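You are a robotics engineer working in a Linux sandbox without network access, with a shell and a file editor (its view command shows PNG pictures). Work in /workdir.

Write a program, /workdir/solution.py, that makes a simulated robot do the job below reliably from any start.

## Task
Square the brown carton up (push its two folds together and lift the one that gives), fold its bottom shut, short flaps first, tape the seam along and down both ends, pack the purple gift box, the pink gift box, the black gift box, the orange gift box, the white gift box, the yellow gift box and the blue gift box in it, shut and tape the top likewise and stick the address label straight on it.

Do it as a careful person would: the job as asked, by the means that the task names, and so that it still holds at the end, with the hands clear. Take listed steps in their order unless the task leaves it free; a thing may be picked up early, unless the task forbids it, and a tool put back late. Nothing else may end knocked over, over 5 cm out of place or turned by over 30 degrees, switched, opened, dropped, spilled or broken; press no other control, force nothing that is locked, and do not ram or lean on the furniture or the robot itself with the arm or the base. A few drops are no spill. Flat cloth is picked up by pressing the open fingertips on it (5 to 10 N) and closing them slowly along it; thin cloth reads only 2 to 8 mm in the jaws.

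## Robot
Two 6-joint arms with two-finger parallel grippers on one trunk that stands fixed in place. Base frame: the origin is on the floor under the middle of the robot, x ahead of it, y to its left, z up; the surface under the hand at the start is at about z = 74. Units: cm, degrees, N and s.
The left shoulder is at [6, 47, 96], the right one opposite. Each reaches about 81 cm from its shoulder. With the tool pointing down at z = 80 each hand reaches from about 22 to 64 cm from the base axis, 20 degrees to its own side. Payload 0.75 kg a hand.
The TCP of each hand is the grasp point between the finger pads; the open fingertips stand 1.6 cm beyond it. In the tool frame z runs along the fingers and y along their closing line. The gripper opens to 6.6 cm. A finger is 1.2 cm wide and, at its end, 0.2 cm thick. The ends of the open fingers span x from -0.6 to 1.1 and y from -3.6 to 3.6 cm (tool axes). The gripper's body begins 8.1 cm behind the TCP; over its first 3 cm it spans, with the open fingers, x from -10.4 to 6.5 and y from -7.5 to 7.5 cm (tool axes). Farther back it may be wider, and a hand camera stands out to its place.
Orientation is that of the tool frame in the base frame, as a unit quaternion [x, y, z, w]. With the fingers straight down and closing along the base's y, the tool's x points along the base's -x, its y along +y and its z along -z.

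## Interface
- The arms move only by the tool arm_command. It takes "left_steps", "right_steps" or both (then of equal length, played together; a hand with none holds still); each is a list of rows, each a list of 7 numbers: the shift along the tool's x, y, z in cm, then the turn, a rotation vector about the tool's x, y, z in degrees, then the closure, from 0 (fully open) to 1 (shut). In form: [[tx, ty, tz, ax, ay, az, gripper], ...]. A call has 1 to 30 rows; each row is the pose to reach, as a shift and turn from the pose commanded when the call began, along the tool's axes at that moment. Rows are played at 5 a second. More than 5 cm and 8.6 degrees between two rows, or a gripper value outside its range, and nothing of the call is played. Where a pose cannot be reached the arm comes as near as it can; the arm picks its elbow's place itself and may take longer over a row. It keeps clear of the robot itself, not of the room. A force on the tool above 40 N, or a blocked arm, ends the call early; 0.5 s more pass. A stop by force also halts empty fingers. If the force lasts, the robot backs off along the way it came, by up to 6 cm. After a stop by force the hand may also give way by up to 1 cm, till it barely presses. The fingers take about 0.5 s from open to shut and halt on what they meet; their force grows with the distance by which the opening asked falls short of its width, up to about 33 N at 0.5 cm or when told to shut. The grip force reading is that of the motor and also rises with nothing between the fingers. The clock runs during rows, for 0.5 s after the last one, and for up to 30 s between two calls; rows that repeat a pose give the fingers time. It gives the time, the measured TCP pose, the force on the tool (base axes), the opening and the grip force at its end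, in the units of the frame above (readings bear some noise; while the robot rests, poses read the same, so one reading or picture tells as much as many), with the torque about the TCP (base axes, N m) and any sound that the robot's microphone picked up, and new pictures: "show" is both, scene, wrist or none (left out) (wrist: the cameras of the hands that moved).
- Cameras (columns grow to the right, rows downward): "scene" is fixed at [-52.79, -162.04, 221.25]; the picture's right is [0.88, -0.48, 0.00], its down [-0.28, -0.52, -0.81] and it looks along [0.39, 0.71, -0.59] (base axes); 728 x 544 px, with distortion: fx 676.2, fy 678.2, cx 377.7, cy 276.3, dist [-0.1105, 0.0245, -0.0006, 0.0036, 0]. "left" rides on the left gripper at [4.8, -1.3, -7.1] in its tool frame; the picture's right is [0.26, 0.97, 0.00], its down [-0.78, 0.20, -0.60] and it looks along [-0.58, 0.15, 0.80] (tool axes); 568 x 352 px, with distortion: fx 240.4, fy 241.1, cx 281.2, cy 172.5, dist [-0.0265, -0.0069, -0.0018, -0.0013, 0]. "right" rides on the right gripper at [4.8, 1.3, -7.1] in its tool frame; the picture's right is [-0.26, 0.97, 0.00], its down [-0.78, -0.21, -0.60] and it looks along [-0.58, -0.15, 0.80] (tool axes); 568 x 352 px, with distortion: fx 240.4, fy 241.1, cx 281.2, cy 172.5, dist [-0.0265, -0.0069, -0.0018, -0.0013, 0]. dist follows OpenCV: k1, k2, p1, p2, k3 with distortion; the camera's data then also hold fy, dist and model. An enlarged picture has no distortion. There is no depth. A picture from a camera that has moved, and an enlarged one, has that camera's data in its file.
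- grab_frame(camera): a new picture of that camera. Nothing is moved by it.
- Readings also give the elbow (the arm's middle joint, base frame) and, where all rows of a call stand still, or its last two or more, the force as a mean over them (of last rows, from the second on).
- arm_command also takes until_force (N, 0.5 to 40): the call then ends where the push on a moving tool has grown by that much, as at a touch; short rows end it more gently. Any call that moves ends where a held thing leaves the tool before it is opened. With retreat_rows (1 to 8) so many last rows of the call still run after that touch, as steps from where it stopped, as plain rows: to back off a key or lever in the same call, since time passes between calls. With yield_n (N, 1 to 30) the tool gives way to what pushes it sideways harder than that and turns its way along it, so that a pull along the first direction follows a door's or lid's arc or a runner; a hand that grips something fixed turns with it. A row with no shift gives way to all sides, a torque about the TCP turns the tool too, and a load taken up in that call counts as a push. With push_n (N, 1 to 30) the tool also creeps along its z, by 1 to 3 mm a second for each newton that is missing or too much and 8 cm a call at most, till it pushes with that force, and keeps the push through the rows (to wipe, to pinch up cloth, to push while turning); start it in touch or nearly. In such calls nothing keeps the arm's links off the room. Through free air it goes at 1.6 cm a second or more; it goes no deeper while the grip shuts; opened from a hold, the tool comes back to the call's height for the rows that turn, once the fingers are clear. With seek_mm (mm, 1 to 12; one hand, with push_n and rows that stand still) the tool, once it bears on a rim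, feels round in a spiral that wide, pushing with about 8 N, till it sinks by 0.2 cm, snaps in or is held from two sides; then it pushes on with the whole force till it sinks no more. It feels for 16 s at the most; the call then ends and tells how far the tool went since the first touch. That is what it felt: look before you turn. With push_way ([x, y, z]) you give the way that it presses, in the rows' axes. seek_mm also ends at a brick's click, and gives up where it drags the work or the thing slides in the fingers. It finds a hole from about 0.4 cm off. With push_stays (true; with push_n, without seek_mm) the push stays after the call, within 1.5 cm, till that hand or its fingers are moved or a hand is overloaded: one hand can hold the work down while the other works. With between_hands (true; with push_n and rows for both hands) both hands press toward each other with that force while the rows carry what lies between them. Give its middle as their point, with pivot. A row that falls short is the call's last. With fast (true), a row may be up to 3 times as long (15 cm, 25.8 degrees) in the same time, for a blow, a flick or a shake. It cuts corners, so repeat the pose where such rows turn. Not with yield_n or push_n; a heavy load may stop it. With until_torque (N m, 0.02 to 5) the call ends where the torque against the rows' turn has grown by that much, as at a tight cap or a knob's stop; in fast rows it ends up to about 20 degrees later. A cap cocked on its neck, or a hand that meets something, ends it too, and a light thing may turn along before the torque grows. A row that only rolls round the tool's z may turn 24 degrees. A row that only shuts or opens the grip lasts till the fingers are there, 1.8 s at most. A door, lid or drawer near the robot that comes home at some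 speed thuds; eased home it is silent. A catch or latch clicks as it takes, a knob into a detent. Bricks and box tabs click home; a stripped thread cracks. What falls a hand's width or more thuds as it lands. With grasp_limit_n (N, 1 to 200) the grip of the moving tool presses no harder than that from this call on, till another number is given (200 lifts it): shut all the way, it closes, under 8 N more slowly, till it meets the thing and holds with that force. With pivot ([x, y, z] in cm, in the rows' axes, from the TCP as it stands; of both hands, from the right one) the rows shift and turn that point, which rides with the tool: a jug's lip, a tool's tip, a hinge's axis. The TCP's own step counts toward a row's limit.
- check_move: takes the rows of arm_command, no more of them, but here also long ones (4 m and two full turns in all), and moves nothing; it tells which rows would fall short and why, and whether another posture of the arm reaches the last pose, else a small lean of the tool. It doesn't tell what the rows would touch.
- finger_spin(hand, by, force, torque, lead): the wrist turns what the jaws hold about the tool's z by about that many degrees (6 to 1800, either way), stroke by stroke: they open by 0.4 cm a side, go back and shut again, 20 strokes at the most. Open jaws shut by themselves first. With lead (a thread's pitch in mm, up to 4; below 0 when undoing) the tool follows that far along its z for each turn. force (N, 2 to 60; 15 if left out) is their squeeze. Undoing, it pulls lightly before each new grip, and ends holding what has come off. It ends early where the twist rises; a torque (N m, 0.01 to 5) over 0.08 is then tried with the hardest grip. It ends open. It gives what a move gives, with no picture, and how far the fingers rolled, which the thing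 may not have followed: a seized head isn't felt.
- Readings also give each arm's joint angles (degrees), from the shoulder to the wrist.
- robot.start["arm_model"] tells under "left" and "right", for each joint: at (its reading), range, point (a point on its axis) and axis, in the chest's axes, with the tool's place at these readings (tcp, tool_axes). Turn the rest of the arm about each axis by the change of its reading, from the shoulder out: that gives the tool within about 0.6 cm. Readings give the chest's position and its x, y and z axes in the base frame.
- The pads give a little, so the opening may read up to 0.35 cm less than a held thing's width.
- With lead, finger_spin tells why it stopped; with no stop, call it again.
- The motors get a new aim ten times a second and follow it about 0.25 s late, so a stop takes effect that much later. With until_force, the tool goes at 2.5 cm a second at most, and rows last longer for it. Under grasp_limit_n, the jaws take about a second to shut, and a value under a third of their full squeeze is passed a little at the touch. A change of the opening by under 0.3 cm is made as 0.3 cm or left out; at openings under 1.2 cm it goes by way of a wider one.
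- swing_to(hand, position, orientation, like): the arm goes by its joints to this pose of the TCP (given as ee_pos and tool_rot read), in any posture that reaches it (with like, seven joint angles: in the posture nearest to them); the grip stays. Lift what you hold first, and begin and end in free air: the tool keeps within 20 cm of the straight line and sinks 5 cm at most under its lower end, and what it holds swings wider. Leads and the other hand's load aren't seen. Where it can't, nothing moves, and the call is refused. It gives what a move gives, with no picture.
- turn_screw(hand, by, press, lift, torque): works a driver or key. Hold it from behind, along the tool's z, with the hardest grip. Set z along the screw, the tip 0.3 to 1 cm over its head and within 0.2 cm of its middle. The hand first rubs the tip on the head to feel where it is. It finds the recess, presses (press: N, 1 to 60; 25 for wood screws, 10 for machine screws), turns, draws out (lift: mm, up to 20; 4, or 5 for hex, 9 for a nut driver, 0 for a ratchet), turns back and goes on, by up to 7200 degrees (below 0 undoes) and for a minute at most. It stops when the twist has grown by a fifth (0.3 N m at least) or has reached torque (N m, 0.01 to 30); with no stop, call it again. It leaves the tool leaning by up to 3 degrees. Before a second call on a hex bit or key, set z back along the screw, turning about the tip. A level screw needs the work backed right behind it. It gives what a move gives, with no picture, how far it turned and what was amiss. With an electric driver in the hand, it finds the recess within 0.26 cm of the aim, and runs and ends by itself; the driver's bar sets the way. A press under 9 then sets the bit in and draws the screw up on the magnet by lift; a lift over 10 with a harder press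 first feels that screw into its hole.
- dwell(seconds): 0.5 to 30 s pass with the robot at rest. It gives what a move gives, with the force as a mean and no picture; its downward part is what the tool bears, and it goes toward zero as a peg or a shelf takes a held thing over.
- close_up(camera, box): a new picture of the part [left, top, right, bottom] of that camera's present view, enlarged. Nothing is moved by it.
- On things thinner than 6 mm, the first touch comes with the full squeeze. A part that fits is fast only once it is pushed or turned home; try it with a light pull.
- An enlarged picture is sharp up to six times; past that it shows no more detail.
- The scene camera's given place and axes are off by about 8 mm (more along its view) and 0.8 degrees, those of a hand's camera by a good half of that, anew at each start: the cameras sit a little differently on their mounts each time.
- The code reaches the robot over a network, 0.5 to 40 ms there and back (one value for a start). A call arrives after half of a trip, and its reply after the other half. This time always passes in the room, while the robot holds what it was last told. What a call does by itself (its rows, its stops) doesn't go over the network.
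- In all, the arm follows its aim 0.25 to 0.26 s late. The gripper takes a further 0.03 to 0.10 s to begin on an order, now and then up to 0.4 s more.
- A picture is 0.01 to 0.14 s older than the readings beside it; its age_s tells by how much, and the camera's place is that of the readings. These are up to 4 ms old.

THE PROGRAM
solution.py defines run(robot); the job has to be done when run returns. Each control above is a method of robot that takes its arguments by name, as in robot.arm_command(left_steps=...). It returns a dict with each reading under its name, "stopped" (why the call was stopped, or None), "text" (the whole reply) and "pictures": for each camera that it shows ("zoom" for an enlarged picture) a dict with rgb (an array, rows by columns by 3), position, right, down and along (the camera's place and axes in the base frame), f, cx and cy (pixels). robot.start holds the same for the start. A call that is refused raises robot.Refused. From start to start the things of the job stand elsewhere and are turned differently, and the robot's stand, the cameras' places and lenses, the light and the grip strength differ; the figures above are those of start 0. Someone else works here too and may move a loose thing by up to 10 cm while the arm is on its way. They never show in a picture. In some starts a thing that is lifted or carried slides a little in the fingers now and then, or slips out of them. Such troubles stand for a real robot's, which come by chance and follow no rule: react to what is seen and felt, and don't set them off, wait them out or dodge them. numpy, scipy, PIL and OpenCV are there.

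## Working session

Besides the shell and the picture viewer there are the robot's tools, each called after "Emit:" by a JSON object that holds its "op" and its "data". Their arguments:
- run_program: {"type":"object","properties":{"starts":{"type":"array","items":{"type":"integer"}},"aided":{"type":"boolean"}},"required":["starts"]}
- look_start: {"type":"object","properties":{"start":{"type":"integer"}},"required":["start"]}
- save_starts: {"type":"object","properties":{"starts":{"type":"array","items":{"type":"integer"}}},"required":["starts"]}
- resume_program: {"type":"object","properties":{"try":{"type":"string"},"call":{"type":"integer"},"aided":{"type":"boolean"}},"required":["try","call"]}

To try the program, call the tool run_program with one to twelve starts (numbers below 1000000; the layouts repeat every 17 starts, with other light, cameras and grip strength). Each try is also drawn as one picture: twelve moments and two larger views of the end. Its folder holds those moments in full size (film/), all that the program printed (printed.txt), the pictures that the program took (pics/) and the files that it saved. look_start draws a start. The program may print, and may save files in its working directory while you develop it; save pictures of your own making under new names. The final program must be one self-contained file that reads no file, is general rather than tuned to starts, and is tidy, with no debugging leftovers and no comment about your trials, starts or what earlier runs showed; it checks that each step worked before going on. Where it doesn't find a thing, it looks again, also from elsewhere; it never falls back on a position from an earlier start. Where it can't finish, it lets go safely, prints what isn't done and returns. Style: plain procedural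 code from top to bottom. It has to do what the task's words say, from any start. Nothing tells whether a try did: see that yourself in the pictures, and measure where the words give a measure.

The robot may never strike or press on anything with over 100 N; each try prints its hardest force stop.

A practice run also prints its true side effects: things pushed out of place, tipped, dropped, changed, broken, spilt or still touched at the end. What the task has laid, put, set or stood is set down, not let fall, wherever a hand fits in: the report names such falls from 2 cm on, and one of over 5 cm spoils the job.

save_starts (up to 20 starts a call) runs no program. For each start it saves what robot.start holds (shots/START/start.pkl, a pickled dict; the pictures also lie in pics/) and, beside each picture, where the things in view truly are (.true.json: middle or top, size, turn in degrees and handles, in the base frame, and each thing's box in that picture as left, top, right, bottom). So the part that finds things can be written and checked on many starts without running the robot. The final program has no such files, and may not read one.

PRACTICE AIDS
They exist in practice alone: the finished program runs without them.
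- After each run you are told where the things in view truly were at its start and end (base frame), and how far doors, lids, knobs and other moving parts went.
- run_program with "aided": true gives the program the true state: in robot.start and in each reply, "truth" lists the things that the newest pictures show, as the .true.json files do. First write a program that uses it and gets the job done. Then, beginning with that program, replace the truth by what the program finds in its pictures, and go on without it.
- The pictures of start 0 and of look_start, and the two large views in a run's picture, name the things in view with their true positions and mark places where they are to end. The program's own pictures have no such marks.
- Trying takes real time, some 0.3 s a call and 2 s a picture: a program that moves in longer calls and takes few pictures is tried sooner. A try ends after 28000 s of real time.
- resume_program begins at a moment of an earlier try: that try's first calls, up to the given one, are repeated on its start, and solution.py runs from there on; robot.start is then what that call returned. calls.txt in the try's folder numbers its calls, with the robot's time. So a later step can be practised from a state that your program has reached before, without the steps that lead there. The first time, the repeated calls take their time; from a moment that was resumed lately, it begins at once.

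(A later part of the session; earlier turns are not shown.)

```bash
cd /workdir; cat src/base.py src/motion.py src/setup.py
```

```text
import numpy as np
import cv2
from scipy.optimize import linear_sum_assignment
from scipy.spatial.transform import Rotation

HANDS = ("left", "right")
X, Y, UP = np.eye(3)
TABLE = 74.0
UPPER_ARM, FOREARM, HAND_LENGTH, ELBOW_OFFSET = 30.6, 30.0, 20.0, 11.27
JOINT_LOW = np.array([-175.0, -104.0, 2.0, -175.0, -105.0, -175.0])
JOINT_HIGH = np.array([175.0, 70.0, 178.0, 175.0, 126.0, 175.0])
SIDE = {"left": 1.0, "right": -1.0}
SHOULDER_PLAN = np.array([6.0, 47.0, 96.0])
SHOULDER = {hand: SHOULDER_PLAN * (1, SIDE[hand], 1) for hand in HANDS}


def vec(*values):
    return np.array(values, float)


def unit(v):
    v = np.asarray(v, float)
    return v / np.linalg.norm(v)


def turn(axis, degrees):
    return Rotation.from_rotvec(unit(axis) * np.radians(degrees)).as_matrix()


def pose(position, axes=None):
    T = np.eye(4)
    T[:3, 3] = position
    if axes is not None:
        T[:3, :3] = axes
    return T


def inv(T):
    return pose(-T[:3, :3].T @ T[:3, 3], T[:3, :3].T)


def apply(T, points):
    return np.asarray(points, float) @ T[:3, :3].T + T[:3, 3]


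def rotvec(R):
    return np.degrees(Rotation.from_matrix(R).as_rotvec())


def from_rotvec(v):
    return Rotation.from_rotvec(np.radians(v)).as_matrix()


def tool_axes(along, closing):
    """Tool frame with the fingers along `along`, closing as near to `closing` as can be."""
    z = unit(along)
    y = unit(np.asarray(closing, float) - z * np.dot(closing, z))
    return np.column_stack([np.cross(y, z), y, z])


def heading(degrees):
    return vec(np.cos(np.radians(degrees)), np.sin(np.radians(degrees)), 0.0)


def bearing_of(direction):
    return np.degrees(np.arctan2(direction[1], direction[0]))


def wrap(degrees, period=360.0):
    return (degrees + period / 2) % period - period / 2


def blend(A, B, t):
    return pose(A[:3, 3] + t * (B[:3, 3] - A[:3, 3]),
                A[:3, :3] @ from_rotvec(t * rotvec(A[:3, :3].T @ B[:3, :3])))


def rot_x(d):
    c, s = np.cos(np.radians(d)), np.sin(np.radians(d))
    return np.array([[1, 0, 0], [0, c, -s], [0, s, c]])


def rot_y(d):
    c, s = np.cos(np.radians(d)), np.sin(np.radians(d))
    return np.array([[c, 0, s], [0, 1, 0], [-s, 0, c]])


def rot_z(d):
    c, s = np.cos(np.radians(d)), np.sin(np.radians(d))
    return np.array([[c, -s, 0], [s, c, 0], [0, 0, 1]])


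def arm_frames(hand, q):
    """Elbow, wrist and tool pose for the six joint angles."""
    s = SIDE[hand]
    waist = rot_z(-s * q[0])
    elbow = SHOULDER[hand] + waist @ rot_y(q[1] + ELBOW_OFFSET) @ UP * UPPER_ARM
    fore = waist @ rot_y(q[1] + q[2])
    wrist = elbow + fore @ UP * FOREARM
    axes = fore @ rot_z(-s * q[3]) @ rot_y(q[4]) @ rot_z(-s * q[5])
    return elbow, wrist, pose(wrist + axes[:, 2] * HAND_LENGTH, axes)


def arm_postures(hand, T):
    """Both wrist postures (elbow up) that give this tool pose, each with its margin to the joint limits."""
    s = SIDE[hand]
    w = T[:3, 3] - T[:3, 2] * HAND_LENGTH - SHOULDER[hand]
    reach = np.linalg.norm(w)
    cosine = (reach ** 2 - UPPER_ARM ** 2 - FOREARM ** 2) / (2 * UPPER_ARM * FOREARM)
    if abs(cosine) > 1:
        return []
    bend = np.arccos(cosine)
    upper = np.degrees(np.arctan2(np.hypot(w[0], w[1]), w[2])
                       - np.arctan2(FOREARM * np.sin(bend), UPPER_ARM + FOREARM * cosine))
    q = [-s * np.degrees(np.arctan2(w[1], w[0])), upper - ELBOW_OFFSET, np.degrees(bend) + ELBOW_OFFSET]
    M = (rot_z(-s * q[0]) @ rot_y(q[1] + q[2])).T @ T[:3, :3]
    pitch = np.degrees(np.arccos(np.clip(M[2, 2], -1, 1)))
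    first, last = np.degrees(np.arctan2(M[1, 2], M[0, 2])), np.degrees(np.arctan2(M[2, 1], -M[2, 0]))
    out = []
    for a, b, c in ((first, pitch, last), (wrap(first + 180), -pitch, wrap(last + 180))):
        full = np.array(q + [-s * a, b, -s * c])
        margin = min((full - JOINT_LOW).min(), (JOINT_HIGH - full).min(), np.degrees(bend) - 10)
        out.append((full, margin))
    return out


# ---------------------------------------------------------------- arms

FRICTION = vec(0.12, 0.35, 0.37, 0.12, 0.16, 0.23)
SAG_GAIN = vec(0.0, 0.155, 0.08, 0.8, 0.4, 1.0)
SAG_BIAS = vec(0.0, 0.15, 0.0, 0.0, 0.0, 0.0)
GIVE = vec(1.0, 0.3, 0.45, 3.0, 1.5, 3.0)
TIP = vec(0.25, 0.0, 1.6)
STATE = {}


class Trouble(Exception):
    """A step cannot be done or did not work."""


def joint_lines(hand, q):
    """The six joint axes, a point on each, and the tool pose."""
    elbow, wrist, T = arm_frames(hand, q)
    s = SIDE[hand]
    waist = rot_z(-s * q[0])
    fore = waist @ rot_y(q[1] + q[2])
    axes = np.array([-s * UP, waist[:, 1], waist[:, 1], -s * fore[:, 2],
                     (fore @ rot_z(-s * q[3]))[:, 1], -s * T[:3, 2]])
    return axes, np.array([SHOULDER[hand], SHOULDER[hand], elbow, wrist, wrist, wrist]), T


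def torques(axes, points, place, force):
    return (np.cross((place - points) / 100, force) * axes).sum(1)


def lead(hand, q, slack, press):
    """By how much the joints' aim must lead them, against weight, friction and what the tool presses on."""
    axes, points, T = joint_lines(hand, q)
    weight = np.zeros(6)
    for kg, centre, joints in ((0.8, 0.3 * points[1] + 0.7 * points[2], 2), (0.75, 0.4 * points[2] + 0.6 * points[3], 3),
                               (0.9, apply(T, (-1, 0, -13)), 6)):
        weight[:joints] += torques(axes, points, centre, -9.81 * kg * UP)[:joints]
    sag = SAG_BIAS + SAG_GAIN * weight
    friction = FRICTION + vec(0, 0.53 * abs(sag[1]), 0, 0, 0, 0)
    loads = [load for load in (STATE[hand]["load"], press) if load is not None]
    return friction * slack - sag + GIVE * sum(torques(axes, points, apply(T, p), f) for p, f in loads)


def motor_angles(hand):
    return np.delete(STATE["reply"][hand + "_joint angles"], 2)


def joints(hand):
    return motor_angles(hand) + STATE[hand]["offsets"]


def at(hand):
    return arm_frames(hand, joints(hand))[2]


def motor_pose(hand, q):
    """The pose that the robot has to be given for these joint angles."""
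    return shifted(arm_frames(hand, q - STATE[hand]["offsets"])[2], SHOULDER_PLAN * (1, SIDE[hand], 1) - SHOULDER[hand])


def opening(hand):
    return STATE["reply"][hand + "_grip_width"]


def goal(hand):
    return STATE[hand]["goal"]


def shifted(T, shift):
    return pose(T[:3, 3] + shift, T[:3, :3])


def lag(hand, point=TIP):
    return apply(at(hand), point) - apply(goal(hand), point)


def put(point, place, axes):
    """The tool pose with these axes that brings this point of the tool to that place."""
    return pose(np.asarray(place, float) - axes @ np.asarray(point, float), axes)


def lean(direction, degrees):
    return -UP * np.cos(np.radians(degrees)) + unit(direction) * np.sin(np.radians(degrees))


def posture(hand, T, near):
    """The joint angles for this pose that lie nearest to `near`, and their margin to the limits."""
    postures = arm_postures(hand, T)
    if not postures:
        return near, -99.0
    return min(postures, key=lambda p: np.abs(p[0] - near).sum())


def call(name, **arguments):
    reply = getattr(STATE["robot"], name)(**arguments)
    if "left_ee_pos" in reply:
        STATE["reply"] = reply
    return reply


def begin(robot):
    STATE.update(robot=robot, reply=robot.start, edge=30.0)
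    for hand in HANDS:
        STATE[hand] = dict(offsets=np.zeros(6), grip=0.0, busy=False, load=None, gift=None, held=np.zeros((0, 4)), slack=np.zeros(6))
        STATE[hand].update(q=joints(hand), goal=at(hand), aim=at(hand))


def swing(hand, q):
    """Goes straight by the joints to these angles; it also puts the known aim in step with the robot's."""
    arm = STATE[hand]
    slack = np.clip((q - joints(hand)) / 0.5, -1, 1)
    aimed = q + lead(hand, q, slack, None)
    aim = motor_pose(hand, aimed)
    reply = call("swing_to", hand=hand, position=aim[:3, 3].tolist(), like=np.insert(aimed - arm["offsets"], 2, 0.0).tolist(),
                 orientation=Rotation.from_matrix(aim[:3, :3]).as_quat().tolist())
    arm.update(goal=arm_frames(hand, q)[2], q=q, slack=slack, aim=aim)
    return not reply["stopped"]


def halt(stopped):
    """A stop changes the robot's aim for both hands: the stopped ones stay where they are, and the other takes up its goal again."""
    STATE["stop"] = STATE["reply"]["stopped"] or "out of reach"
    print("stopped:", STATE["stop"])
    for hand in HANDS:
        STATE[hand]["halted"] = at(hand)
        swing(hand, joints(hand) if hand in stopped else STATE[hand]["q"])
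    return False


def steps_needed(starts, ends, cm, degrees):
    steps = [inv(A) @ B for A, B in zip(starts, ends)]
    longest = max(max(np.linalg.norm(s[:3, 3]) / cm, np.linalg.norm(rotvec(s[:3, :3])) / degrees) for s in steps)
    return max(1, int(np.ceil(longest - 1e-6)))


def within_reach(hand, T):
    """This pose, drawn up to 4 cm toward the shoulder if the arm is too short for it."""
    wrist = apply(T, -HAND_LENGTH * UP) - SHOULDER[hand]
    return shifted(T, -unit(wrist) * np.clip(np.linalg.norm(wrist) - (UPPER_ARM + FOREARM - 0.6), 0, 4))


def next_row(hand, last, T, press):
    T = within_reach(hand, T)
    q, margin = posture(hand, T, last["q"])
    if margin < -3:
        raise Trouble("the %s hand cannot reach %s" % (hand, T[:3, 3].round()))
    slack = np.clip(last["slack"] + (q - last["q"]) / 0.15, -1, 1)
    return dict(goal=T, q=q, slack=slack, aim=motor_pose(hand, q + lead(hand, q, slack, press)))


def plan_rows(ways, cm, degrees, press):
    """Cuts the hands' ways into short rows that are played together."""
    rows = [{hand: STATE[hand] for hand in ways}]
    for k in range(max(len(way) for way in ways.values())):
        starts = {hand: rows[-1][hand]["goal"] for hand in ways}
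        ends = {hand: way[min(k, len(way) - 1)] for hand, way in ways.items()}
        count = steps_needed(starts.values(), ends.values(), cm, degrees)
        for i in range(count):
            last, row = rows[-1], {}
            for hand in ways:
                pressing = press[hand][k] if isinstance(press.get(hand), list) else press.get(hand)
                row[hand] = next_row(hand, last[hand], blend(starts[hand], ends[hand], (i + 1) / count), pressing)
            parts = steps_needed([last[hand]["aim"] for hand in ways], [row[hand]["aim"] for hand in ways], 4.8, 8.3)
            rows += [{hand: dict(row[hand], aim=blend(last[hand]["aim"], row[hand]["aim"], (j + 1) / parts)) for hand in ways}
                     for j in range(parts)]
    return rows[1:]


def move(left=None, right=None, cm=3.0, degrees=6.5, press=None, hold=0, **options):
    """Takes the hands through poses in straight lines. `press` gives, by hand, a point of the tool and its force."""
    ways = {hand: way if isinstance(way, list) else [way] for hand, way in zip(HANDS, (left, right)) if way is not None}
    rows = plan_rows(ways, cm, degrees, press or {})
    rows += rows[-1:] * hold
    for first in range(0, len(rows), 30):
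        part, steps = rows[first:first + 30], {}
        for hand in ways:
            relative = [inv(STATE[hand]["aim"]) @ row[hand]["aim"] for row in part]
            steps[hand + "_steps"] = [[*T[:3, 3].tolist(), *rotvec(T[:3, :3]).tolist(), STATE[hand]["grip"]] for T in relative]
        reply = call("arm_command", **steps, **options)
        for hand in ways:
            STATE[hand].update(part[-1][hand])
        if reply["stopped"] or "out of reach" in reply["text"]:
            return halt(ways)
    return True


def land(hand, T):
    """Lowers the hand slowly to this pose, or till it touches."""
    move(**{hand: T}, cm=0.25, until_force=15)


def fingers(hand, closure, rows=3, **options):
    STATE[hand]["grip"] = closure
    call("arm_command", **{hand + "_steps": [[0, 0, 0, 0, 0, 0, closure]] * rows}, **options)


def follow(hand, way):
    """For each posture that the way can begin in: the joint angles all along it, and their least margin to the limits."""
    for q, margin in arm_postures(hand, way[0]):
        postures = [q]
        for A, B in zip(way, way[1:]):
            count = steps_needed([A], [B], 3.0, 6.0) if margin > -5 else 0
            for i in range(count):
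                q, room = posture(hand, blend(A, B, (i + 1) / count), postures[-1])
                margin = min(margin, room, 40 - np.abs(q - postures[-1]).max())
                postures.append(q)
        yield postures, margin


# ---------------------------------------------------------------- setting the carton up

DIAGONAL = -50.0


def workplace():
    return vec(max(37.0, STATE["edge"] + 8.5), -3.5, DIAGONAL)


def anvil_way(F, along):
    """The left hand, half open, standing on the table behind the left fold."""
    T = F @ put(TIP, (-13.3, along, -0.2), tool_axes(lean(X, 27), -Y))
    return [shifted(T, 10 * UP), shifted(T, 2 * UP), T]


def pusher(F, along, flip, x, z, slope=12.0):
    """The open right hand with the inside of its rear finger's tip at this place of the carton's cross-section."""
    return F @ put((0.25, 3.3 * flip, 1.6), (x, along, z), tool_axes(lean(-X, slope), flip * X))


def pusher_way(F, along, flip, first=2.0, push=3.2):
    """The right hand comes down beside the right fold, and carries it on an arc from this angle of the wall to past upright."""
    fold = lambda angle: vec(10.6 + 17 * np.cos(np.radians(angle)), 0.3 + 17 * np.sin(np.radians(angle)))
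    x, z = fold(first) + (2.8, -0.2)
    way = [pusher(F, along, flip, x, z + rise, np.interp(first, (20, 120), (12, 45))) for rise in (8 if first < 8 else 4, 2, 0)]
    for angle in np.linspace(first, 100, 24):
        x, z = fold(angle) + unit((-13.4, 0.3) - fold(angle)) * np.interp(angle, (2, 30, 60, 120), (push, 0.8 * push, 1.6, 1.2))
        way.append(pusher(F, along, flip, x, z, np.interp(angle, (20, 120), (12, 45))))
    return way


def fold_places(F, ignore):
    """Where along the folds the hands have the most room, and how much."""
    options = []
    for along in (0, -2, 2, -4, 4):
        left = rate("left", [anvil_way(F, np.clip(along, -3, 3))], ignore)
        right = rate("right", [pusher_way(F, along, flip) for flip in (1, -1)], ignore)
        options.append((min(left[0], right[0]) - 0.05 * abs(along), along))
    return max(options)


def drag_ways(hand, F, G):
    """A shut hand bears on the flat carton with the back of a finger, and takes it from F to G."""
    ways = []
    for way_in in (SIDE[hand] * X, Y, unit(Y + SIDE[hand] * X)):
        for flip in (1, -1):
            T = put(TIP, (7 - 11 * SIDE[hand], 0, -0.1), tool_axes(lean(way_in, 25), flip * way_in))
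            ways.append([shifted(F @ T, 6 * UP)] + [blend(F, G, t) @ T for t in (0, 0.5, 1)] + [shifted(G @ T, 6 * UP)])
    return ways


def squaring_place():
    """The nearest place for the flat carton where it can be squared and stood up."""
    now, fixed, best = PLACES["carton"], ("carton", "table", *GIFTS, *HANDS), (-99, None)
    rim = [(x, y, z) for x in range(-12, 30, 2) for y in (-13.3, -6.5, 0, 6.5, 13.3) for z in (1, 5)]
    places = [vec(*(now[:2] + shift[:2] + 8.5 * (heading(now[2]) - heading(yaw))[:2]), yaw) for shift in disc(7.5, 1.5) for yaw in (now[2], -82, -90)]
    for place in sorted(places, key=lambda place: np.linalg.norm((place - now) / (1, 1, 4))):
        G, cost = flat_pose(*place), 0.2 * far_off(place) + 0.03 * np.linalg.norm((place - now) / (1, 1, 4))
        merit = min(ruler(blocks_but(fixed))(np.column_stack([apply(G, rim), np.zeros(len(rim))])).min() / 2, 0.8)
        if merit - cost > best[0]:
            merit = min(merit, fold_places(G, fixed)[0])
        if merit - cost > best[0]:
            merit = min(merit, rate("left", standing_ways(carton_pose(*place), workplace()), fixed)[0])
        best = max(best, (merit - cost, place), key=lambda item: item[0])
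    return best[1]


def make_room(place):
    """Moves the gift boxes that lie where the hands or the carton will have to be, or that the carton would hide."""
    F, G, W = flat_pose(*PLACES["carton"]), flat_pose(*place), flat_pose(*workplace())
    busy = [block(G, (-22, -6.5, 0), (35, 6.5, 9)), block(W, (-14.5, -11, 0), (14.5, 11, 9)), block(W @ pose((0, 0, 0), rot_z(-40)), (-14.5, -11, 0), (14.5, 11, 9))]
    if far_off(place):
        busy += [block(blend(F, G, t), (-12, -13.5, 0), (29, 13.5, 9)) for t in (0.5, 1)]
    busy.append(block(np.eye(4), (40, -20, TABLE), (80, 16, TABLE + 9)))
    for name in sorted(GIFTS, key=lambda name: -np.hypot(*(PLACES[name] - PLACES["carton"])[:2])):
        if ruler(busy)(vec(*PLACES[name][:2], TABLE + 2, 3.3)[None]).min() < 0:
            move_aside(name, busy)


def far_off(place):
    return np.hypot(*(place - PLACES["carton"])[:2]) > 1.4 or abs(place[2] - PLACES["carton"][2]) > 4


def find_flat():
    F = flat_pose(*PLACES["carton"])
    find_again("left", "carton", [peek(hand, apply(F, (x, 0, 1)), tilt=10) for hand, x in zip(HANDS, (-8, 25))] + [zoom(apply(F, (8, 0, 0)), 24)])


def lay_ready():
    """Slides the flat carton to where there is room to square it."""
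    find_flat()
    place = squaring_place()
    for attempt in range(3):
        make_room(place)
        if not far_off(place):
            return
        for hand in HANDS:
            fingers(hand, 1.0)
        F, G = flat_pose(*PLACES["carton"]), flat_pose(*place)
        left, right = set_out_both({hand: drag_ways(hand, F, G) for hand in HANDS}, ("carton", "table"))
        move(left[1:], right[1:], cm=1.0)
        note("carton", place)
        find_flat()


def break_folds(F, along, flip, height, firm):
    """Pushes the flat carton's folds together with this force and lifts the right one a little.
    Gives the rest of the hand's way; None if no fold gave."""
    beside = pusher_way(F, along, flip)[2]
    land("right", shifted(beside, -1.3 * UP))
    rise = np.clip(at("right")[2, 3] - beside[2, 3] + height, -0.7, 0.7)
    move(right=shifted(beside, rise * UP), cm=0.5)
    for push in np.arange(2.0, 5.0, 0.4):
        way = [shifted(T, rise * UP) for T in pusher_way(F, along, flip, push=push)]
        if not move(right=way[3], cm=0.7) or np.hypot(*STATE["reply"]["right_wrist_force"][:2]) > firm:
            break
    pressed = lag("right") @ F[:3, 0]
    if move(right=way[4:12]) and lag("right") @ F[:3, 0] < pressed + 0.3:
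        return way[12:]
    move(right=way[10:1:-1])
    move(right=way[0])
    return None


def press_over(F, way):
    """Carries the right fold on till the walls lean as far as they go, and keeps them so till the creases have yielded."""
    move(right=way)
    for _ in range(5):
        if lag("right")[2] < 0.7:
            move(right=shifted(goal("right"), F[:3, :3] @ (-0.3, 0, -1.0)), cm=0.7)
    call("dwell", seconds=15)
    move(right=[shifted(way[-1], F[:3, :3] @ shift) for shift in ((0, 0, 0), (4, 0, 2), (9, 0, 6), (12, 0, 10))], cm=1.5)


def square():
    """Pushes the carton's two folds together till the right one rises, and so far over that it springs back to square."""
    expect(place=PLACES.pop("carton"), shear=88.0)
    del ROOM["carton"]
    for attempt in range(5):
        F, angle, ignore = flat_pose(*CARTON["numbers"][:3]), max(2.0, 90 - angle_of("shear")), (*SHELL, "table")
        fingers("left", 0.5)
        fingers("right", 0.0)
        along = fold_places(F, (*ignore, *HANDS))[1]
        left = set_out("left", [anvil_way(F, np.clip(along, -3, 3))], (*ignore, "right"), gap=1.0)
        flip = max((1, -1), key=lambda flip: rate("right", [pusher_way(F, along, flip, angle)], (*ignore, "left"), gap=1.0)[0])
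        way = set_out("right", [pusher_way(F, along, flip, angle)], (*ignore, "left"), gap=1.0)
        move(left[1], way[1])
        land("left", left[2])
        if angle < 8:
            way = break_folds(F, along, flip, 0.7 - 0.12 * attempt, 26 + 1.5 * attempt)
        else:
            move(right=way[2:4], cm=0.7)
            way = way[4:]
        if way:
            press_over(F, way)
        move(left=[shifted(goal("left"), F[:3, :3] @ shift) for shift in ((-1.5, 0, 2), (-6, 0, 16))])
        expect(place=(*apply(F, (5, 0, 0))[:2], CARTON["numbers"][2]), shear=0.0)
        inspect(7.0, [dict(CARTON, numbers=numbers) for numbers in varied(CARTON["numbers"], 3, (20, 40, 88))], shear=(-20, 88))
        if abs(angle_of("shear")) < 9:
            return
    raise Trouble("the carton would not stay square")


def standing_way(C, S, flip, slant):
    """The left hand takes the upper long flap of the lying carton C and swings it up till it stands at S."""
    G = pose((-4.5, HALF[1], 11.2), tool_axes(rot_y(-slant) @ -UP, flip * Y))
    first = C @ pose(G[:3, 3], rot_x(-12) @ G[:3, :3])
    last = S @ pose(G[:3, 3], rot_x(-11) @ G[:3, :3])
    back = shifted(first, -6 * (C @ G)[:3, 2])
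    way = [shifted(back, 6 * UP), back, first]
    for t in np.linspace(0, 1, 7):
        T, tilts = blend(first, last, t), np.radians(89 * t + vec(0, 4, 8))
        way.append(pose((*T[:2, 3], TABLE + 2 + (17.2 * np.cos(tilts) + (11.5 + S[2, 3] - TABLE) * np.sin(tilts)).max()), T[:3, :3]))
    return way + [shifted(S @ G, -0.3 * UP)]


def standing_ways(C, place):
    return [standing_way(C, upright_pose(*place), flip, slant) for slant in (25, 40, 55, 10) for flip in (1, -1)]


def stand_up():
    """Stands the lying carton up at the workplace, with the flaps that face the robot on top."""
    for attempt in range(4):
        fingers("left", 0.0)
        stand_aside("right", upright_pose(*workplace())[None, :3, 3])
        way = set_out("left", standing_ways(carton_now(), workplace()), SHELL)
        move(left=way[1])
        move(left=way[2], cm=1.5)
        fingers("left", 1.0, 6, grasp_limit_n=200)
        move(left=way[3:], cm=1.5, degrees=4)
        fingers("left", 0.5)
        move(left=shifted(goal("left"), 7 * UP - 4 * goal("left")[:3, 2]))
        before = dict(CARTON)
        CARTON["lying"] = False
        expect(place=workplace())
        inspect(4.0, [before])
        if not CARTON["lying"]:
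            return set_straight()
    raise Trouble("could not stand the carton up")


def set_straight():
    """Takes the standing carton by its near long flap, and draws it to the workplace if it is off."""
    for attempt in range(3):
        off = CARTON["numbers"][:3] - workplace()
        if np.hypot(*off[:2]) < 1.6 and abs(off[2]) < 4:
            return
        C, S = carton_now(), upright_pose(*workplace())
        grips = [hinge_of("near")[0] @ pose((0, 0, 0), rot_x(-angle_of("near"))) @ pose((0, 0, 6.8), tool_axes(lean(X, slant), flip * Y))
                 for slant in (0, 20, -20, 35, -35) for flip in (1, -1)]
        fingers("right", 0.3)
        stand_aside("left", S[None, :3, 3])
        way = set_out("right", [[C @ G @ pose((0, 0, -6))] + [blend(C, S, t) @ G for t in (0, 0.33, 0.66, 1)] for G in grips], SHELL)
        move(right=way[1], cm=1.5)
        fingers("right", 1.0, 5, grasp_limit_n=200)
        move(right=way[2:], cm=1.0, degrees=3)
        fingers("right", 0.5)
        move(right=goal("right") @ pose((0, 0, -7)))
        expect(place=workplace())
        inspect(4.0)


def tipping_way(hand, C, L, flip, swing_):
    """A shut hand presses the back of a finger on an end wall, and rolls the carton from C onto its far wall, at L."""
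    way_in = SIDE[hand] * X
    hold = lambda gap: put((0.25, flip * 0.2, 1.6), vec(0, -5.3, 0.3) - way_in * (HALF[0] + 0.3 + gap),
                           rot_x(swing_) @ tool_axes(lean(way_in, 28), flip * way_in))
    way = [shifted(C @ hold(3), 4 * UP), C @ hold(2), C @ hold(-0.8)]
    for t in np.linspace(0, 1, 10):
        B = blend(C, pose(L[:3, 3], L[:3, :3] @ rot_x(90)), t) @ pose((0, 0, 0), rot_x(-90 * t))
        low = apply(B, [(0, y, z) for y in (-8.9, 8.9) for z in (-13.7, 5.2)])[:, 2].min()
        way.append(shifted(B, (TABLE + 1.5 - low) * UP) @ hold(-0.8))
    return way + [L @ hold(-0.8), L @ hold(2), shifted(L @ hold(3), 8 * UP)]


def tip_over():
    """Rolls the carton between both hands from its open top onto its side, with that top toward the robot."""
    place = vec(workplace()[0] + 4, -3, -90)
    for attempt in range(4):
        C, L = carton_now(), flat_pose(*place, TABLE + HALF[1] + BOARD) @ pose((0, 0, 0), rot_x(-90))
        for hand in HANDS:
            fingers(hand, 1.0)
        left, right = set_out_both({hand: [tipping_way(hand, C, L, flip, swing_) for swing_ in (60, 50) for flip in (1, -1)] for hand in HANDS}, SHELL)
        move(left[1], right[1], hold=2)
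        move(left[2], right[2], cm=1.0)
        move(left[3:-3], right[3:-3], cm=2.0, degrees=4)
        move(left[-3:-1], right[-3:-1], cm=1.0)
        move(left[-1], right[-1])
        before = dict(CARTON)
        CARTON.update(lying=True, bottom=True, taped=False)
        expect(place=place, shear=0, **dict.fromkeys(FLAPS, 0))
        inspect(4.0, [before])
        if CARTON["lying"]:
            return
    raise Trouble("could not turn the carton over")
```

```bash
cd /workdir; cat src/carton.py src/room.py src/shapes.py src/main.py
```

```text
# ---------------------------------------------------------------- the opened carton

# Its frame: x along the seam, toward the right arm; z toward the flaps that are being worked on.
HALF, SHORT_HINGE, FLAP, BOARD = vec(12.15, 8.7, 5.05), 4.7, 8.6, 0.175
TOP = HALF[2] + BOARD
FLAPS = dict(near=Y, far=-Y, lefthand=X, righthand=-X)
SHELL = ("walls", *FLAPS)
CARTON = dict(lying=True, bottom=False, taped=False, numbers=np.zeros(8))


def upright_pose(x, y, yaw):
    return flat_pose(x, y, yaw, TABLE + HALF[2] + (BOARD if CARTON["bottom"] else FLAP))


def carton_pose(x, y, yaw, shear=0.0):
    """The middle of the carton. Lying, it is placed by the wall that it lies on."""
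    if CARTON["lying"]:
        return flat_pose(x, y, yaw) @ pose(rot_y(shear) @ UP * HALF[1] + BOARD * UP, rot_x(90))
    return upright_pose(x, y, yaw)


def carton_now():
    return carton_pose(*CARTON["numbers"][:4])


def in_carton(place, margin=0.0):
    """Tells if the carton stands on its bottom and this place lies within its walls."""
    inside = np.abs(apply(inv(carton_now()), (*place[:2], TABLE))[:2]) < HALF[:2] + margin
    return CARTON["bottom"] and not CARTON["lying"] and inside.all()


def hinge_of(flap, shear=0.0):
    """The frame of a flap's crease in the carton's frame, with y inward; and half its length."""
    inward, skew = FLAPS[flap], rot_z(-shear)
    if inward[1]:
        return pose(-skew @ inward * HALF[1] + HALF[2] * UP, tool_axes(UP, inward)), HALF[0]
    return pose(-inward * HALF[0] + SHORT_HINGE * UP, tool_axes(UP, skew @ inward)), HALF[1]


def carton_parts(x, y, yaw, shear, *angles):
    C, parts = carton_pose(x, y, yaw, shear), dict(walls=[])
    for flap, angle in zip(FLAPS, angles):
        H, half = hinge_of(flap, shear)
        parts[flap] = [block(C @ H @ pose((0, 0, 0), rot_x(-angle)), (0.25 - half, -BOARD, 0), (half - 0.25, BOARD, FLAP))]
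        parts["walls"].append(block(C @ H, (-half, -BOARD, -2 * H[2, 3] - FLAP * (not CARTON["bottom"])), (half, BOARD, 0)))
    if CARTON["bottom"]:
        parts["walls"].append(block(C, -HALF - (0, 0, BOARD), HALF * (1, 1, -1) + (0, 0, 3 * BOARD)))
    return parts


def carton_solids(*numbers):
    return sum(carton_parts(*numbers).values(), [])


def index_of(name):
    return 3 + ("shear", *FLAPS).index(name)


def expect(**changes):
    """Notes what has been done to the carton: its place (x, y, yaw), its shear or the angles of its flaps."""
    numbers = CARTON["numbers"].copy()
    for name, value in changes.items():
        numbers[slice(3) if name == "place" else index_of(name)] = value
    CARTON["numbers"] = numbers
    ROOM.update(carton_parts(*numbers))


def angle_of(flap):
    return CARTON["numbers"][index_of(flap)]


def fit_carton(views, reach, unsure):
    """The carton's numbers as the views show them, and the share of its edges that are met. `unsure` gives ranges of angles."""
    numbers, others = CARTON["numbers"], lying_about() + [block(carton_now(), (-13, -2.4, TOP), (13, 2.4, TOP + 0.2))] * CARTON["taped"]
    numbers = search(views, carton_solids, varied(numbers, 2, np.linspace(-3, 3, 7) * min(reach, 8) ** 0.8), reach, max(0.6, reach / 9), others)[0]
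    for name, (low, high) in unsure.items():
        index = index_of(name)
        numbers = search(views, carton_solids, varied(numbers, index, np.arange(low, high + 1, 4) - numbers[index]), 1.0 * (index == 3), 0.5, others)[0]
    return fit_edges(views, lambda x: carton_solids(*x), numbers, (1, 1, 3, 4, 6, 6, 6, 6), (7, 5, 3, 2), others=others)[::2]


def inspect(reach=3.0, instead=(), **unsure):
    """Looks at the carton with all cameras and notes how it stands: about as expected, or else in one of the other states."""
    states = [dict(CARTON), *instead]
    for bearing, tilt, further in ((0, 35, reach), (50, 30, 12.0), (-50, 30, 20.0)):
        middle = carton_now()[:3, 3] + 3 * UP
        views = [peek(hand, middle, bearing, tilt, distance=36) for hand in HANDS] + [zoom(middle, 22 + further)]
        fits = []
        for state in states:
            CARTON.update(state)
            fits.append((*fit_carton(views, further, unsure), state))
        numbers, share, state = max(fits, key=lambda fit: fit[1])
        print("inspect", numbers.round(1), [round(fit[1], 2) for fit in fits])
        CARTON.update(dict(state, numbers=numbers) if share > 0.4 else states[0])
        expect()
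        if share > 0.4:
            return views
    raise Trouble("the carton is not as it should be")


def glance(view, **unsure):
    """Notes how the carton has shifted, from this view and the scene camera's. Gives both."""
    views = [view, zoom(carton_now()[:3, 3], 26)]
    for reach in (3.0, 12.0):
        numbers, share = fit_carton(views, reach, unsure)
        print("glance", numbers.round(1), round(share, 2))
        if share > 0.35:
            expect(place=numbers[:3], **{name: numbers[index_of(name)] for name in unsure})
            return views
    return inspect(**unsure)


# ---------------------------------------------------------------- keeping clear

ROOM = {}
BERTH = 3.0


def prism(T, outline, low, high):
    """A convex solid: the corners of its lower and upper face, anticlockwise. Over eight corners a face, it counts as round."""
    outline = np.asarray(outline, float)
    return np.array([apply(T, np.column_stack([outline, np.full(len(outline), z)])) for z in (low, high)])


def block(T, low, high):
    return prism(T, [(low[0], low[1]), (high[0], low[1]), (high[0], high[1]), (low[0], high[1])], low[2], high[2])


def drum(T, centre, radius, low, high, corners=32):
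    angles = np.linspace(0, 2 * np.pi, corners, endpoint=False)
    return prism(T, np.column_stack([np.cos(angles), np.sin(angles)]) * radius + centre[:2], low, high)


def stand_solids(margin=0.0):
    return [block(np.eye(4), (-24, -61, 77), (17.6 + margin, 61, 83.8 + margin)), block(np.eye(4), (-24, -7, 70), (-8, 7, 165))]


def furnish():
    """The robot's stand, the table and the walls, as blocks that the arms keep out of."""
    here = np.eye(4)
    ROOM.update(table=[block(here, (10, -120, 60), (100, 90, TABLE))],
                room=[block(here, (85, -120, 60), (100, 90, 200)), block(here, (-40, 64, 60), (100, 90, 200))],
                neighbour=[block(here, (20, -120, 60), (100, -66, 92)), block(here, (55, -120, 60), (100, -62, 112))],
                stand=stand_solids(1.5))


def hand_balls(hand):
    """Balls that cover the hand, in the tool's frame: a centre and a radius each."""
    half = opening(hand) / 2
    fingers_ = [(0.25 + edge * (0.25 + 0.18 * back), side * (half + 0.1 + 0.17 * back), 1.6 - back, 0.3 + 0.19 * back)
                for side in (1, -1) for edge in (1, -1) for back in (0.25, 1.2, 2.3, 3.6, 5.0, 6.6)]
    rail = [(0, y, -8.8, 2.4) for y in (-5.6, -2.8, 0, 2.8, 5.6)]
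    return np.array(fingers_ + rail + [(4.8, -1.3 * SIDE[hand], -8.2, 2.5), (-8.5, 0, -12, 3.4), (-4.5, 0, -12.3, 3),
                                       (0, 0, -13, 3.8), (0, 0, -19, 4)])


def balls_along(first, last, count, radius):
    return np.column_stack([np.linspace(first, last, count), np.full(count, radius)])


def arm_balls(hand, q):
    """Balls that cover the hand, what it holds and the arm, in the base frame; the last five are the arm's foot."""
    elbow, wrist, T = arm_frames(hand, q)
    balls = np.vstack([hand_balls(hand), STATE[hand]["held"]])
    knee = SHOULDER[hand] + rot_z(-SIDE[hand] * q[0]) @ rot_y(q[1]) @ UP * 30
    return np.vstack([np.column_stack([apply(T, balls[:, :3]), balls[:, 3]]), balls_along(wrist, elbow, 7, 4.5)[1:],
                      balls_along(knee, SHOULDER[hand], 7, 4.0)[:6], balls_along(SHOULDER[hand], SHOULDER[hand] - 8 * UP, 2, 8.5)])


def other(hand):
    return HANDS[hand == "left"]


def ruler(blocks):
    """A function that tells the gaps between each of these blocks and some balls."""
    blocks = np.array(blocks)
    edges = np.stack([blocks[:, 0, 1], blocks[:, 0, 3], blocks[:, 1, 0]], 1) - blocks[:, :1, 0]
    centres, sizes = blocks.mean((1, 2)), np.linalg.norm(edges, axis=2)
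    axes = (edges / sizes[..., None]).transpose(0, 2, 1)

    def gaps(balls):
        beyond = np.abs((balls[:, :3] - centres[:, None]) @ axes) - sizes[:, None] / 2
        return np.linalg.norm(beyond.clip(0), axis=2) + beyond.max(2).clip(max=0) - balls[:, 3]

    return gaps


def blocks_but(ignore):
    return [solid for name, solids in ROOM.items() if name not in ignore for solid in solids]


def gauge(hand, ignore=()):
    """A function that tells, for joint angles, the gap between this arm and each block, and last the other arm or its own foot."""
    outside, beside = ruler(blocks_but(ignore)), arm_balls(hand, joints(hand))[-2:]
    if other(hand) not in ignore:
        beside = np.vstack([beside, arm_balls(other(hand), joints(other(hand))) + (0, 0, 0, 1)])

    def gaps(q):
        balls = arm_balls(hand, q)[:-5]
        apart = np.linalg.norm(balls[:, None, :3] - beside[:, :3], axis=2) - balls[:, 3:] - beside[:, 3]
        return np.append(outside(balls).min(1), apart.min())

    return gaps


def sweep(a, b):
    """About how far the hand goes between two postures, in cm."""
    return np.abs(b - a) @ vec(0.9, 0.9, 0.7, 0.35, 0.35, 0.2)


def lever(hand, q):
    """How far out from the line between the finger pads the hand's load hangs."""
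    axes, load = arm_frames(hand, q)[2][:3, :3], STATE[hand]["load"]
    return 0.0 if load is None else abs(np.cross(axes @ load[0], UP) @ axes[:, 1])


def stops_between(hand, first, last, count):
    """Postures scattered about the way between two others, those that make the shortest detour first."""
    chance = np.random.default_rng(count)
    stops, ends = [], [arm_frames(hand, q)[2] for q in (first, last)]
    for t, wide in zip(chance.uniform(-0.2, 1.2, count).clip(0, 1), chance.uniform(0.2, 1.3, count)):
        between, T = first + t * (last - first), shifted(blend(*ends, t), wide * (12 * UP + 10 * chance.normal(size=3)))
        stops += [between + wide * chance.normal(size=6) * (25, 30, 30, 30, 30, 25), posture(hand, T, between)[0]]
    stops = [q for q in stops if (q > JOINT_LOW + 12).all() and (q < JOINT_HIGH - 4).all() and abs(q[4]) > 10 and 25 < q[2] < 150]
    return sorted(stops, key=lambda q: sweep(first, q) + sweep(q, last))


def route(hand, first, last):
    """Postures by which the arm gets from one to the other without touching anything or letting a load swing in the fingers.
    Chains of stops grow from both ends till two of them meet."""
    room = gauge(hand)
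    gaps = lambda q: np.append(room(q), BERTH + 5 - lever(hand, q))
    free = lambda a, b: all((gaps(q) >= need).all() for q in np.linspace(a, b, 3 + int(sweep(a, b) / 2.5)))
    for berth, count in ((BERTH, 700), (1.5, 2000)):
        need, trees = np.minimum(berth, np.minimum(gaps(first), gaps(last)) - 0.3), ([[first]], [[last]])
        if free(first, last):
            return [last]
        for stop in (q for q in stops_between(hand, first, last, count) if (gaps(q) >= need + berth / 3).all()):
            nearest = [tree[:1] + sorted(tree[1:], key=lambda chain: sweep(chain[-1], stop) + 8 * len(chain))[:5] for tree in trees]
            ahead, behind = (next((chain + [stop] for chain in chains if free(chain[-1], stop)), None) for chains in nearest)
            if ahead and behind:
                return ahead[1:] + behind[-2::-1]
            for tree, chain in zip(trees, (ahead, behind)):
                tree += [chain] if chain else []
    raise Trouble("the %s arm has no free way" % hand)


def glide(hand, first, last):
    """Swings between two postures; in parts where the tool would stray far from the straight line, or the robot finds no way."""
    postures = np.linspace(first, last, 13)
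    path = np.array([arm_frames(hand, q)[2][:3, 3] for q in postures])
    stray = np.linalg.norm(path - np.linspace(path[0], path[-1], 13), axis=1).max()
    if stray < 14 and path[:, 2].min() > path[[0, -1], 2].min() - 3:
        try:
            return swing(hand, last) or halt([hand])
        except STATE["robot"].Refused:
            if sweep(first, last) < 15:
                return move(**{hand: [arm_frames(hand, q)[2] for q in postures[3::3]]})
    middle = next((postures[k] for k in (6, 5, 7, 4, 8) if abs(postures[k, 4]) > 10), postures[6])
    return glide(hand, first, middle) and glide(hand, middle, last)


def travel(hand, q):
    """Takes the arm through free air to these joint angles. It goes on if it stopped only because it lost what it held."""
    for attempt in range(3):
        stops = [joints(hand)] + route(hand, joints(hand), q)
        if all(glide(hand, first, last) for first, last in zip(stops, stops[1:])):
            return
        if "force" in STATE["stop"] or "blocked" in STATE["stop"]:
            break
    raise Trouble("the %s arm met something on its way" % hand)


def rate(hand, ways, ignore=(), reach=12.0, gap=1.5):
    """Of these ways, the first that the arm can follow with room to spare, else the best one: its merit (1 at best,
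    below 0 if it cannot be followed), its number, the way itself and the posture that it begins in."""
    gaps, best = gauge(hand, ignore), (-9.0, None, None, None)
    for number, way in enumerate(ways):
        for postures, margin in follow(hand, way):
            if margin / reach > best[0]:
                merit = min(margin / reach, min(gaps(q).min() for q in postures) / gap, 1.0)
                best = max(best, (merit - sweep(joints(hand), postures[0]) / 5000, number, way, postures[0]), key=lambda item: item[0])
        if best[0] > 0.93:
            break
    return best


def choose(hand, ways, ignore=(), reach=12.0, gap=1.5):
    merit, _, way, q = rate(hand, ways, ignore, reach, gap)
    if merit < -0.3:
        raise Trouble("the %s hand cannot get there" % hand)
    return way, q


def set_out(hand, ways, ignore=(), reach=12.0, gap=1.5):
    """Chooses one of the ways and takes the arm to its first pose."""
    way, q = choose(hand, ways, ignore, reach, gap)
    travel(hand, q)
    return way


def set_out_both(ways, ignore=(), reach=12.0, gap=1.5):
    """Chooses a way for each hand, so that the two can be played together, and takes the arms to their first poses."""
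    rated = [sorted((rate(hand, [way], (*ignore, other(hand)), reach, gap) for way in ways[hand]), key=lambda item: -round(item[0], 1))[:8]
             for hand in HANDS]
    bodies = [[np.array([arm_balls(hand, posture(hand, T, item[3])[0]) for T in item[2]]) for item in items if item[0] > -0.3]
              for hand, items in zip(HANDS, rated)]
    best = -0.3, None
    for left, a in zip(rated[0], bodies[0]):
        for right, b in zip(rated[1], bodies[1]):
            apart = np.linalg.norm(a[:, :, None, :3] - b[:, None, :, :3], axis=3) - a[:, :, None, 3] - b[:, None, :, 3]
            merit = min(left[0], right[0], apart.min() / 1.5)
            best = (merit, (left, right)) if merit > best[0] + 0.08 else best
    if best[1] is None:
        raise Trouble("the hands cannot get there together")
    for hand, item in zip(HANDS, best[1]):
        travel(hand, item[3])
    return [item[2] for item in best[1]]


def facing(hand, place, along, roll=0.0):
    """Tool axes with the fingers this way and the camera toward the shoulder, then rolled."""
    outward = unit((np.asarray(place) - SHOULDER[hand]) * (1, 1, 0))
    return tool_axes(along, np.cross(UP, outward)) @ rot_z(roll)


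# ---------------------------------------------------------------- the things

GIFT = vec(5.0, 5.0, 3.8)
ROLLER, ROLL, HANDLE = vec(14.15, -5.1, 0.0), vec(3.67, 0.92, 0.0), vec(-8.9, -1.72, 0.0)


def gift_pose(x, y, yaw, tipped=False, rise=0.0):
    """The middle of a gift box's underside; a tipped box lies on its side, with its top toward -y."""
    return flat_pose(x, y, yaw, TABLE + rise) @ (pose((0, GIFT[2] / 2, GIFT[1] / 2), rot_x(90)) if tipped else np.eye(4))


def gift_at(B):
    return [block(B, GIFT * (-0.5, -0.5, 0), GIFT * (0.5, 0.5, 1))]


def gift_solids(*place):
    return gift_at(gift_pose(*place))


def flat_solids(x, y, yaw):
    """The flat carton about the middle of the long wall that it lies on: x toward its right fold."""
    T = flat_pose(x, y, yaw)
    return [block(T, (5.25, -13.65, 1.0), (29.1, 13.65, 1.37)),
            block(T @ pose((-12, 0, 0.55), rot_y(-2)), (-0.1, -13.3, -0.17), (16.75, 13.3, 0.17))]


def gun_solids(T):
    """The tape gun about its middle: x from the handle to the roller, z along the roll's axis, away from the side plate."""
    angles = np.radians(np.arange(16) // 4 * 90 + np.tile((10, 35, 55, 80), 4))
    ring = np.column_stack([np.cos(angles), np.sin(angles)])
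    handle = prism(T @ pose(HANDLE, np.roll(np.eye(3), 1, 0)), 0.7 * ring + np.sign(ring) * (0.45, 0.9), -6.35, 6.35)
    plate = prism(T, [(-3.8, -3.1), (9.6, -4.55), (9.6, -1.5), (3.7, 2.6), (-3.8, 2.25)], -2.9, -2.65)
    return [handle, drum(T, ROLL, 5.4, -2.4, 2.4), drum(T, ROLL, 3.78, 2.3, 2.42), drum(T, ROLLER, 1.2, -2.6, 2.6, 16), plate]


def gun_pose(x, y, yaw, pitch=0.0, roll=0.0, rise=0.0):
    """The middle of the tape gun. It belongs on its side plate; the last three numbers tell how it lies after a fall."""
    return flat_pose(x, y, yaw, TABLE + 2.9 + rise) @ pose((0, 0, 0), rot_y(pitch) @ rot_x(roll))


def lying_gun_solids(*place):
    return gun_solids(gun_pose(*place))


def feeder_solids(x, y, yaw):
    """The feeder, and the label that it offers toward its -y."""
    T = flat_pose(x, y, yaw)
    return [block(T, (-5.9, -5.0, 0), (5.9, 5.8, 7.3)), block(T, (-3.8, -8.3, 7.48), (3.8, 3.1, 7.5))]


def easel_solids(x, y, yaw):
    return [block(flat_pose(x, y, yaw) @ pose((0, 0, 0), rot_y(28.5)), (0, -21.1, 0), (0.3, 21.1, 30.3))]


# ---------------------------------------------------------------- the job

STEPS = (("find the things", survey), ("make room for the carton", lay_ready), ("square the carton up", square),
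         ("stand it up", stand_up), ("fold its short bottom flaps", crease_short_flaps), ("fold its long bottom flaps", fold_long_flaps),
         ("tape its bottom", tape_shut), ("turn it over", tip_over), ("stand it on its bottom", stand_up),
         ("pack the gift boxes", pack_all), ("shut its top", fold_top_flaps), ("tape its top", tape_shut),
         ("stick the label on", stick_label))


def put_down(hand):
    """Sets down what the hand still holds, and opens it."""
    if hand == "right" and "gun" not in PLACES and "home" in GUN:
        return put_gun_back()
    if STATE[hand]["gift"]:
        name, K = STATE[hand]["gift"]
        PLACES[name] = vec(*at(hand)[:2, 3], 0)
        spot_ = free_spots(hand, name, [])[0]
        set_gift(hand, name, K, flat_pose(*spot_[:2], bearing_of(spot_ - SHOULDER[hand])), ways_down)
    let_go(hand, min(STATE[hand]["grip"], 0.5), 6.0 * (at(hand)[2, 3] < TABLE + 22))


def clear_away():
    """Leaves both hands empty and away from the work."""
    for hand in HANDS:
        for action in (put_down, lambda hand: stand_aside(hand, workplace()[None] * (1, 1, 0) + TABLE * UP)):
            try:
                action(hand)
            except (Trouble, STATE["robot"].Refused) as trouble:
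                print("While clearing the %s hand: %s" % (hand, trouble))


def run(robot):
    begin(robot)
    mount_cameras()
    furnish()
    for done, (_, step) in enumerate(STEPS):
        try:
            step()
        except (Trouble, robot.Refused) as trouble:
            print("Stopped: %s. Not done: %s." % (trouble, "; ".join(words for words, _ in STEPS[done:])))
            break
    clear_away()
```

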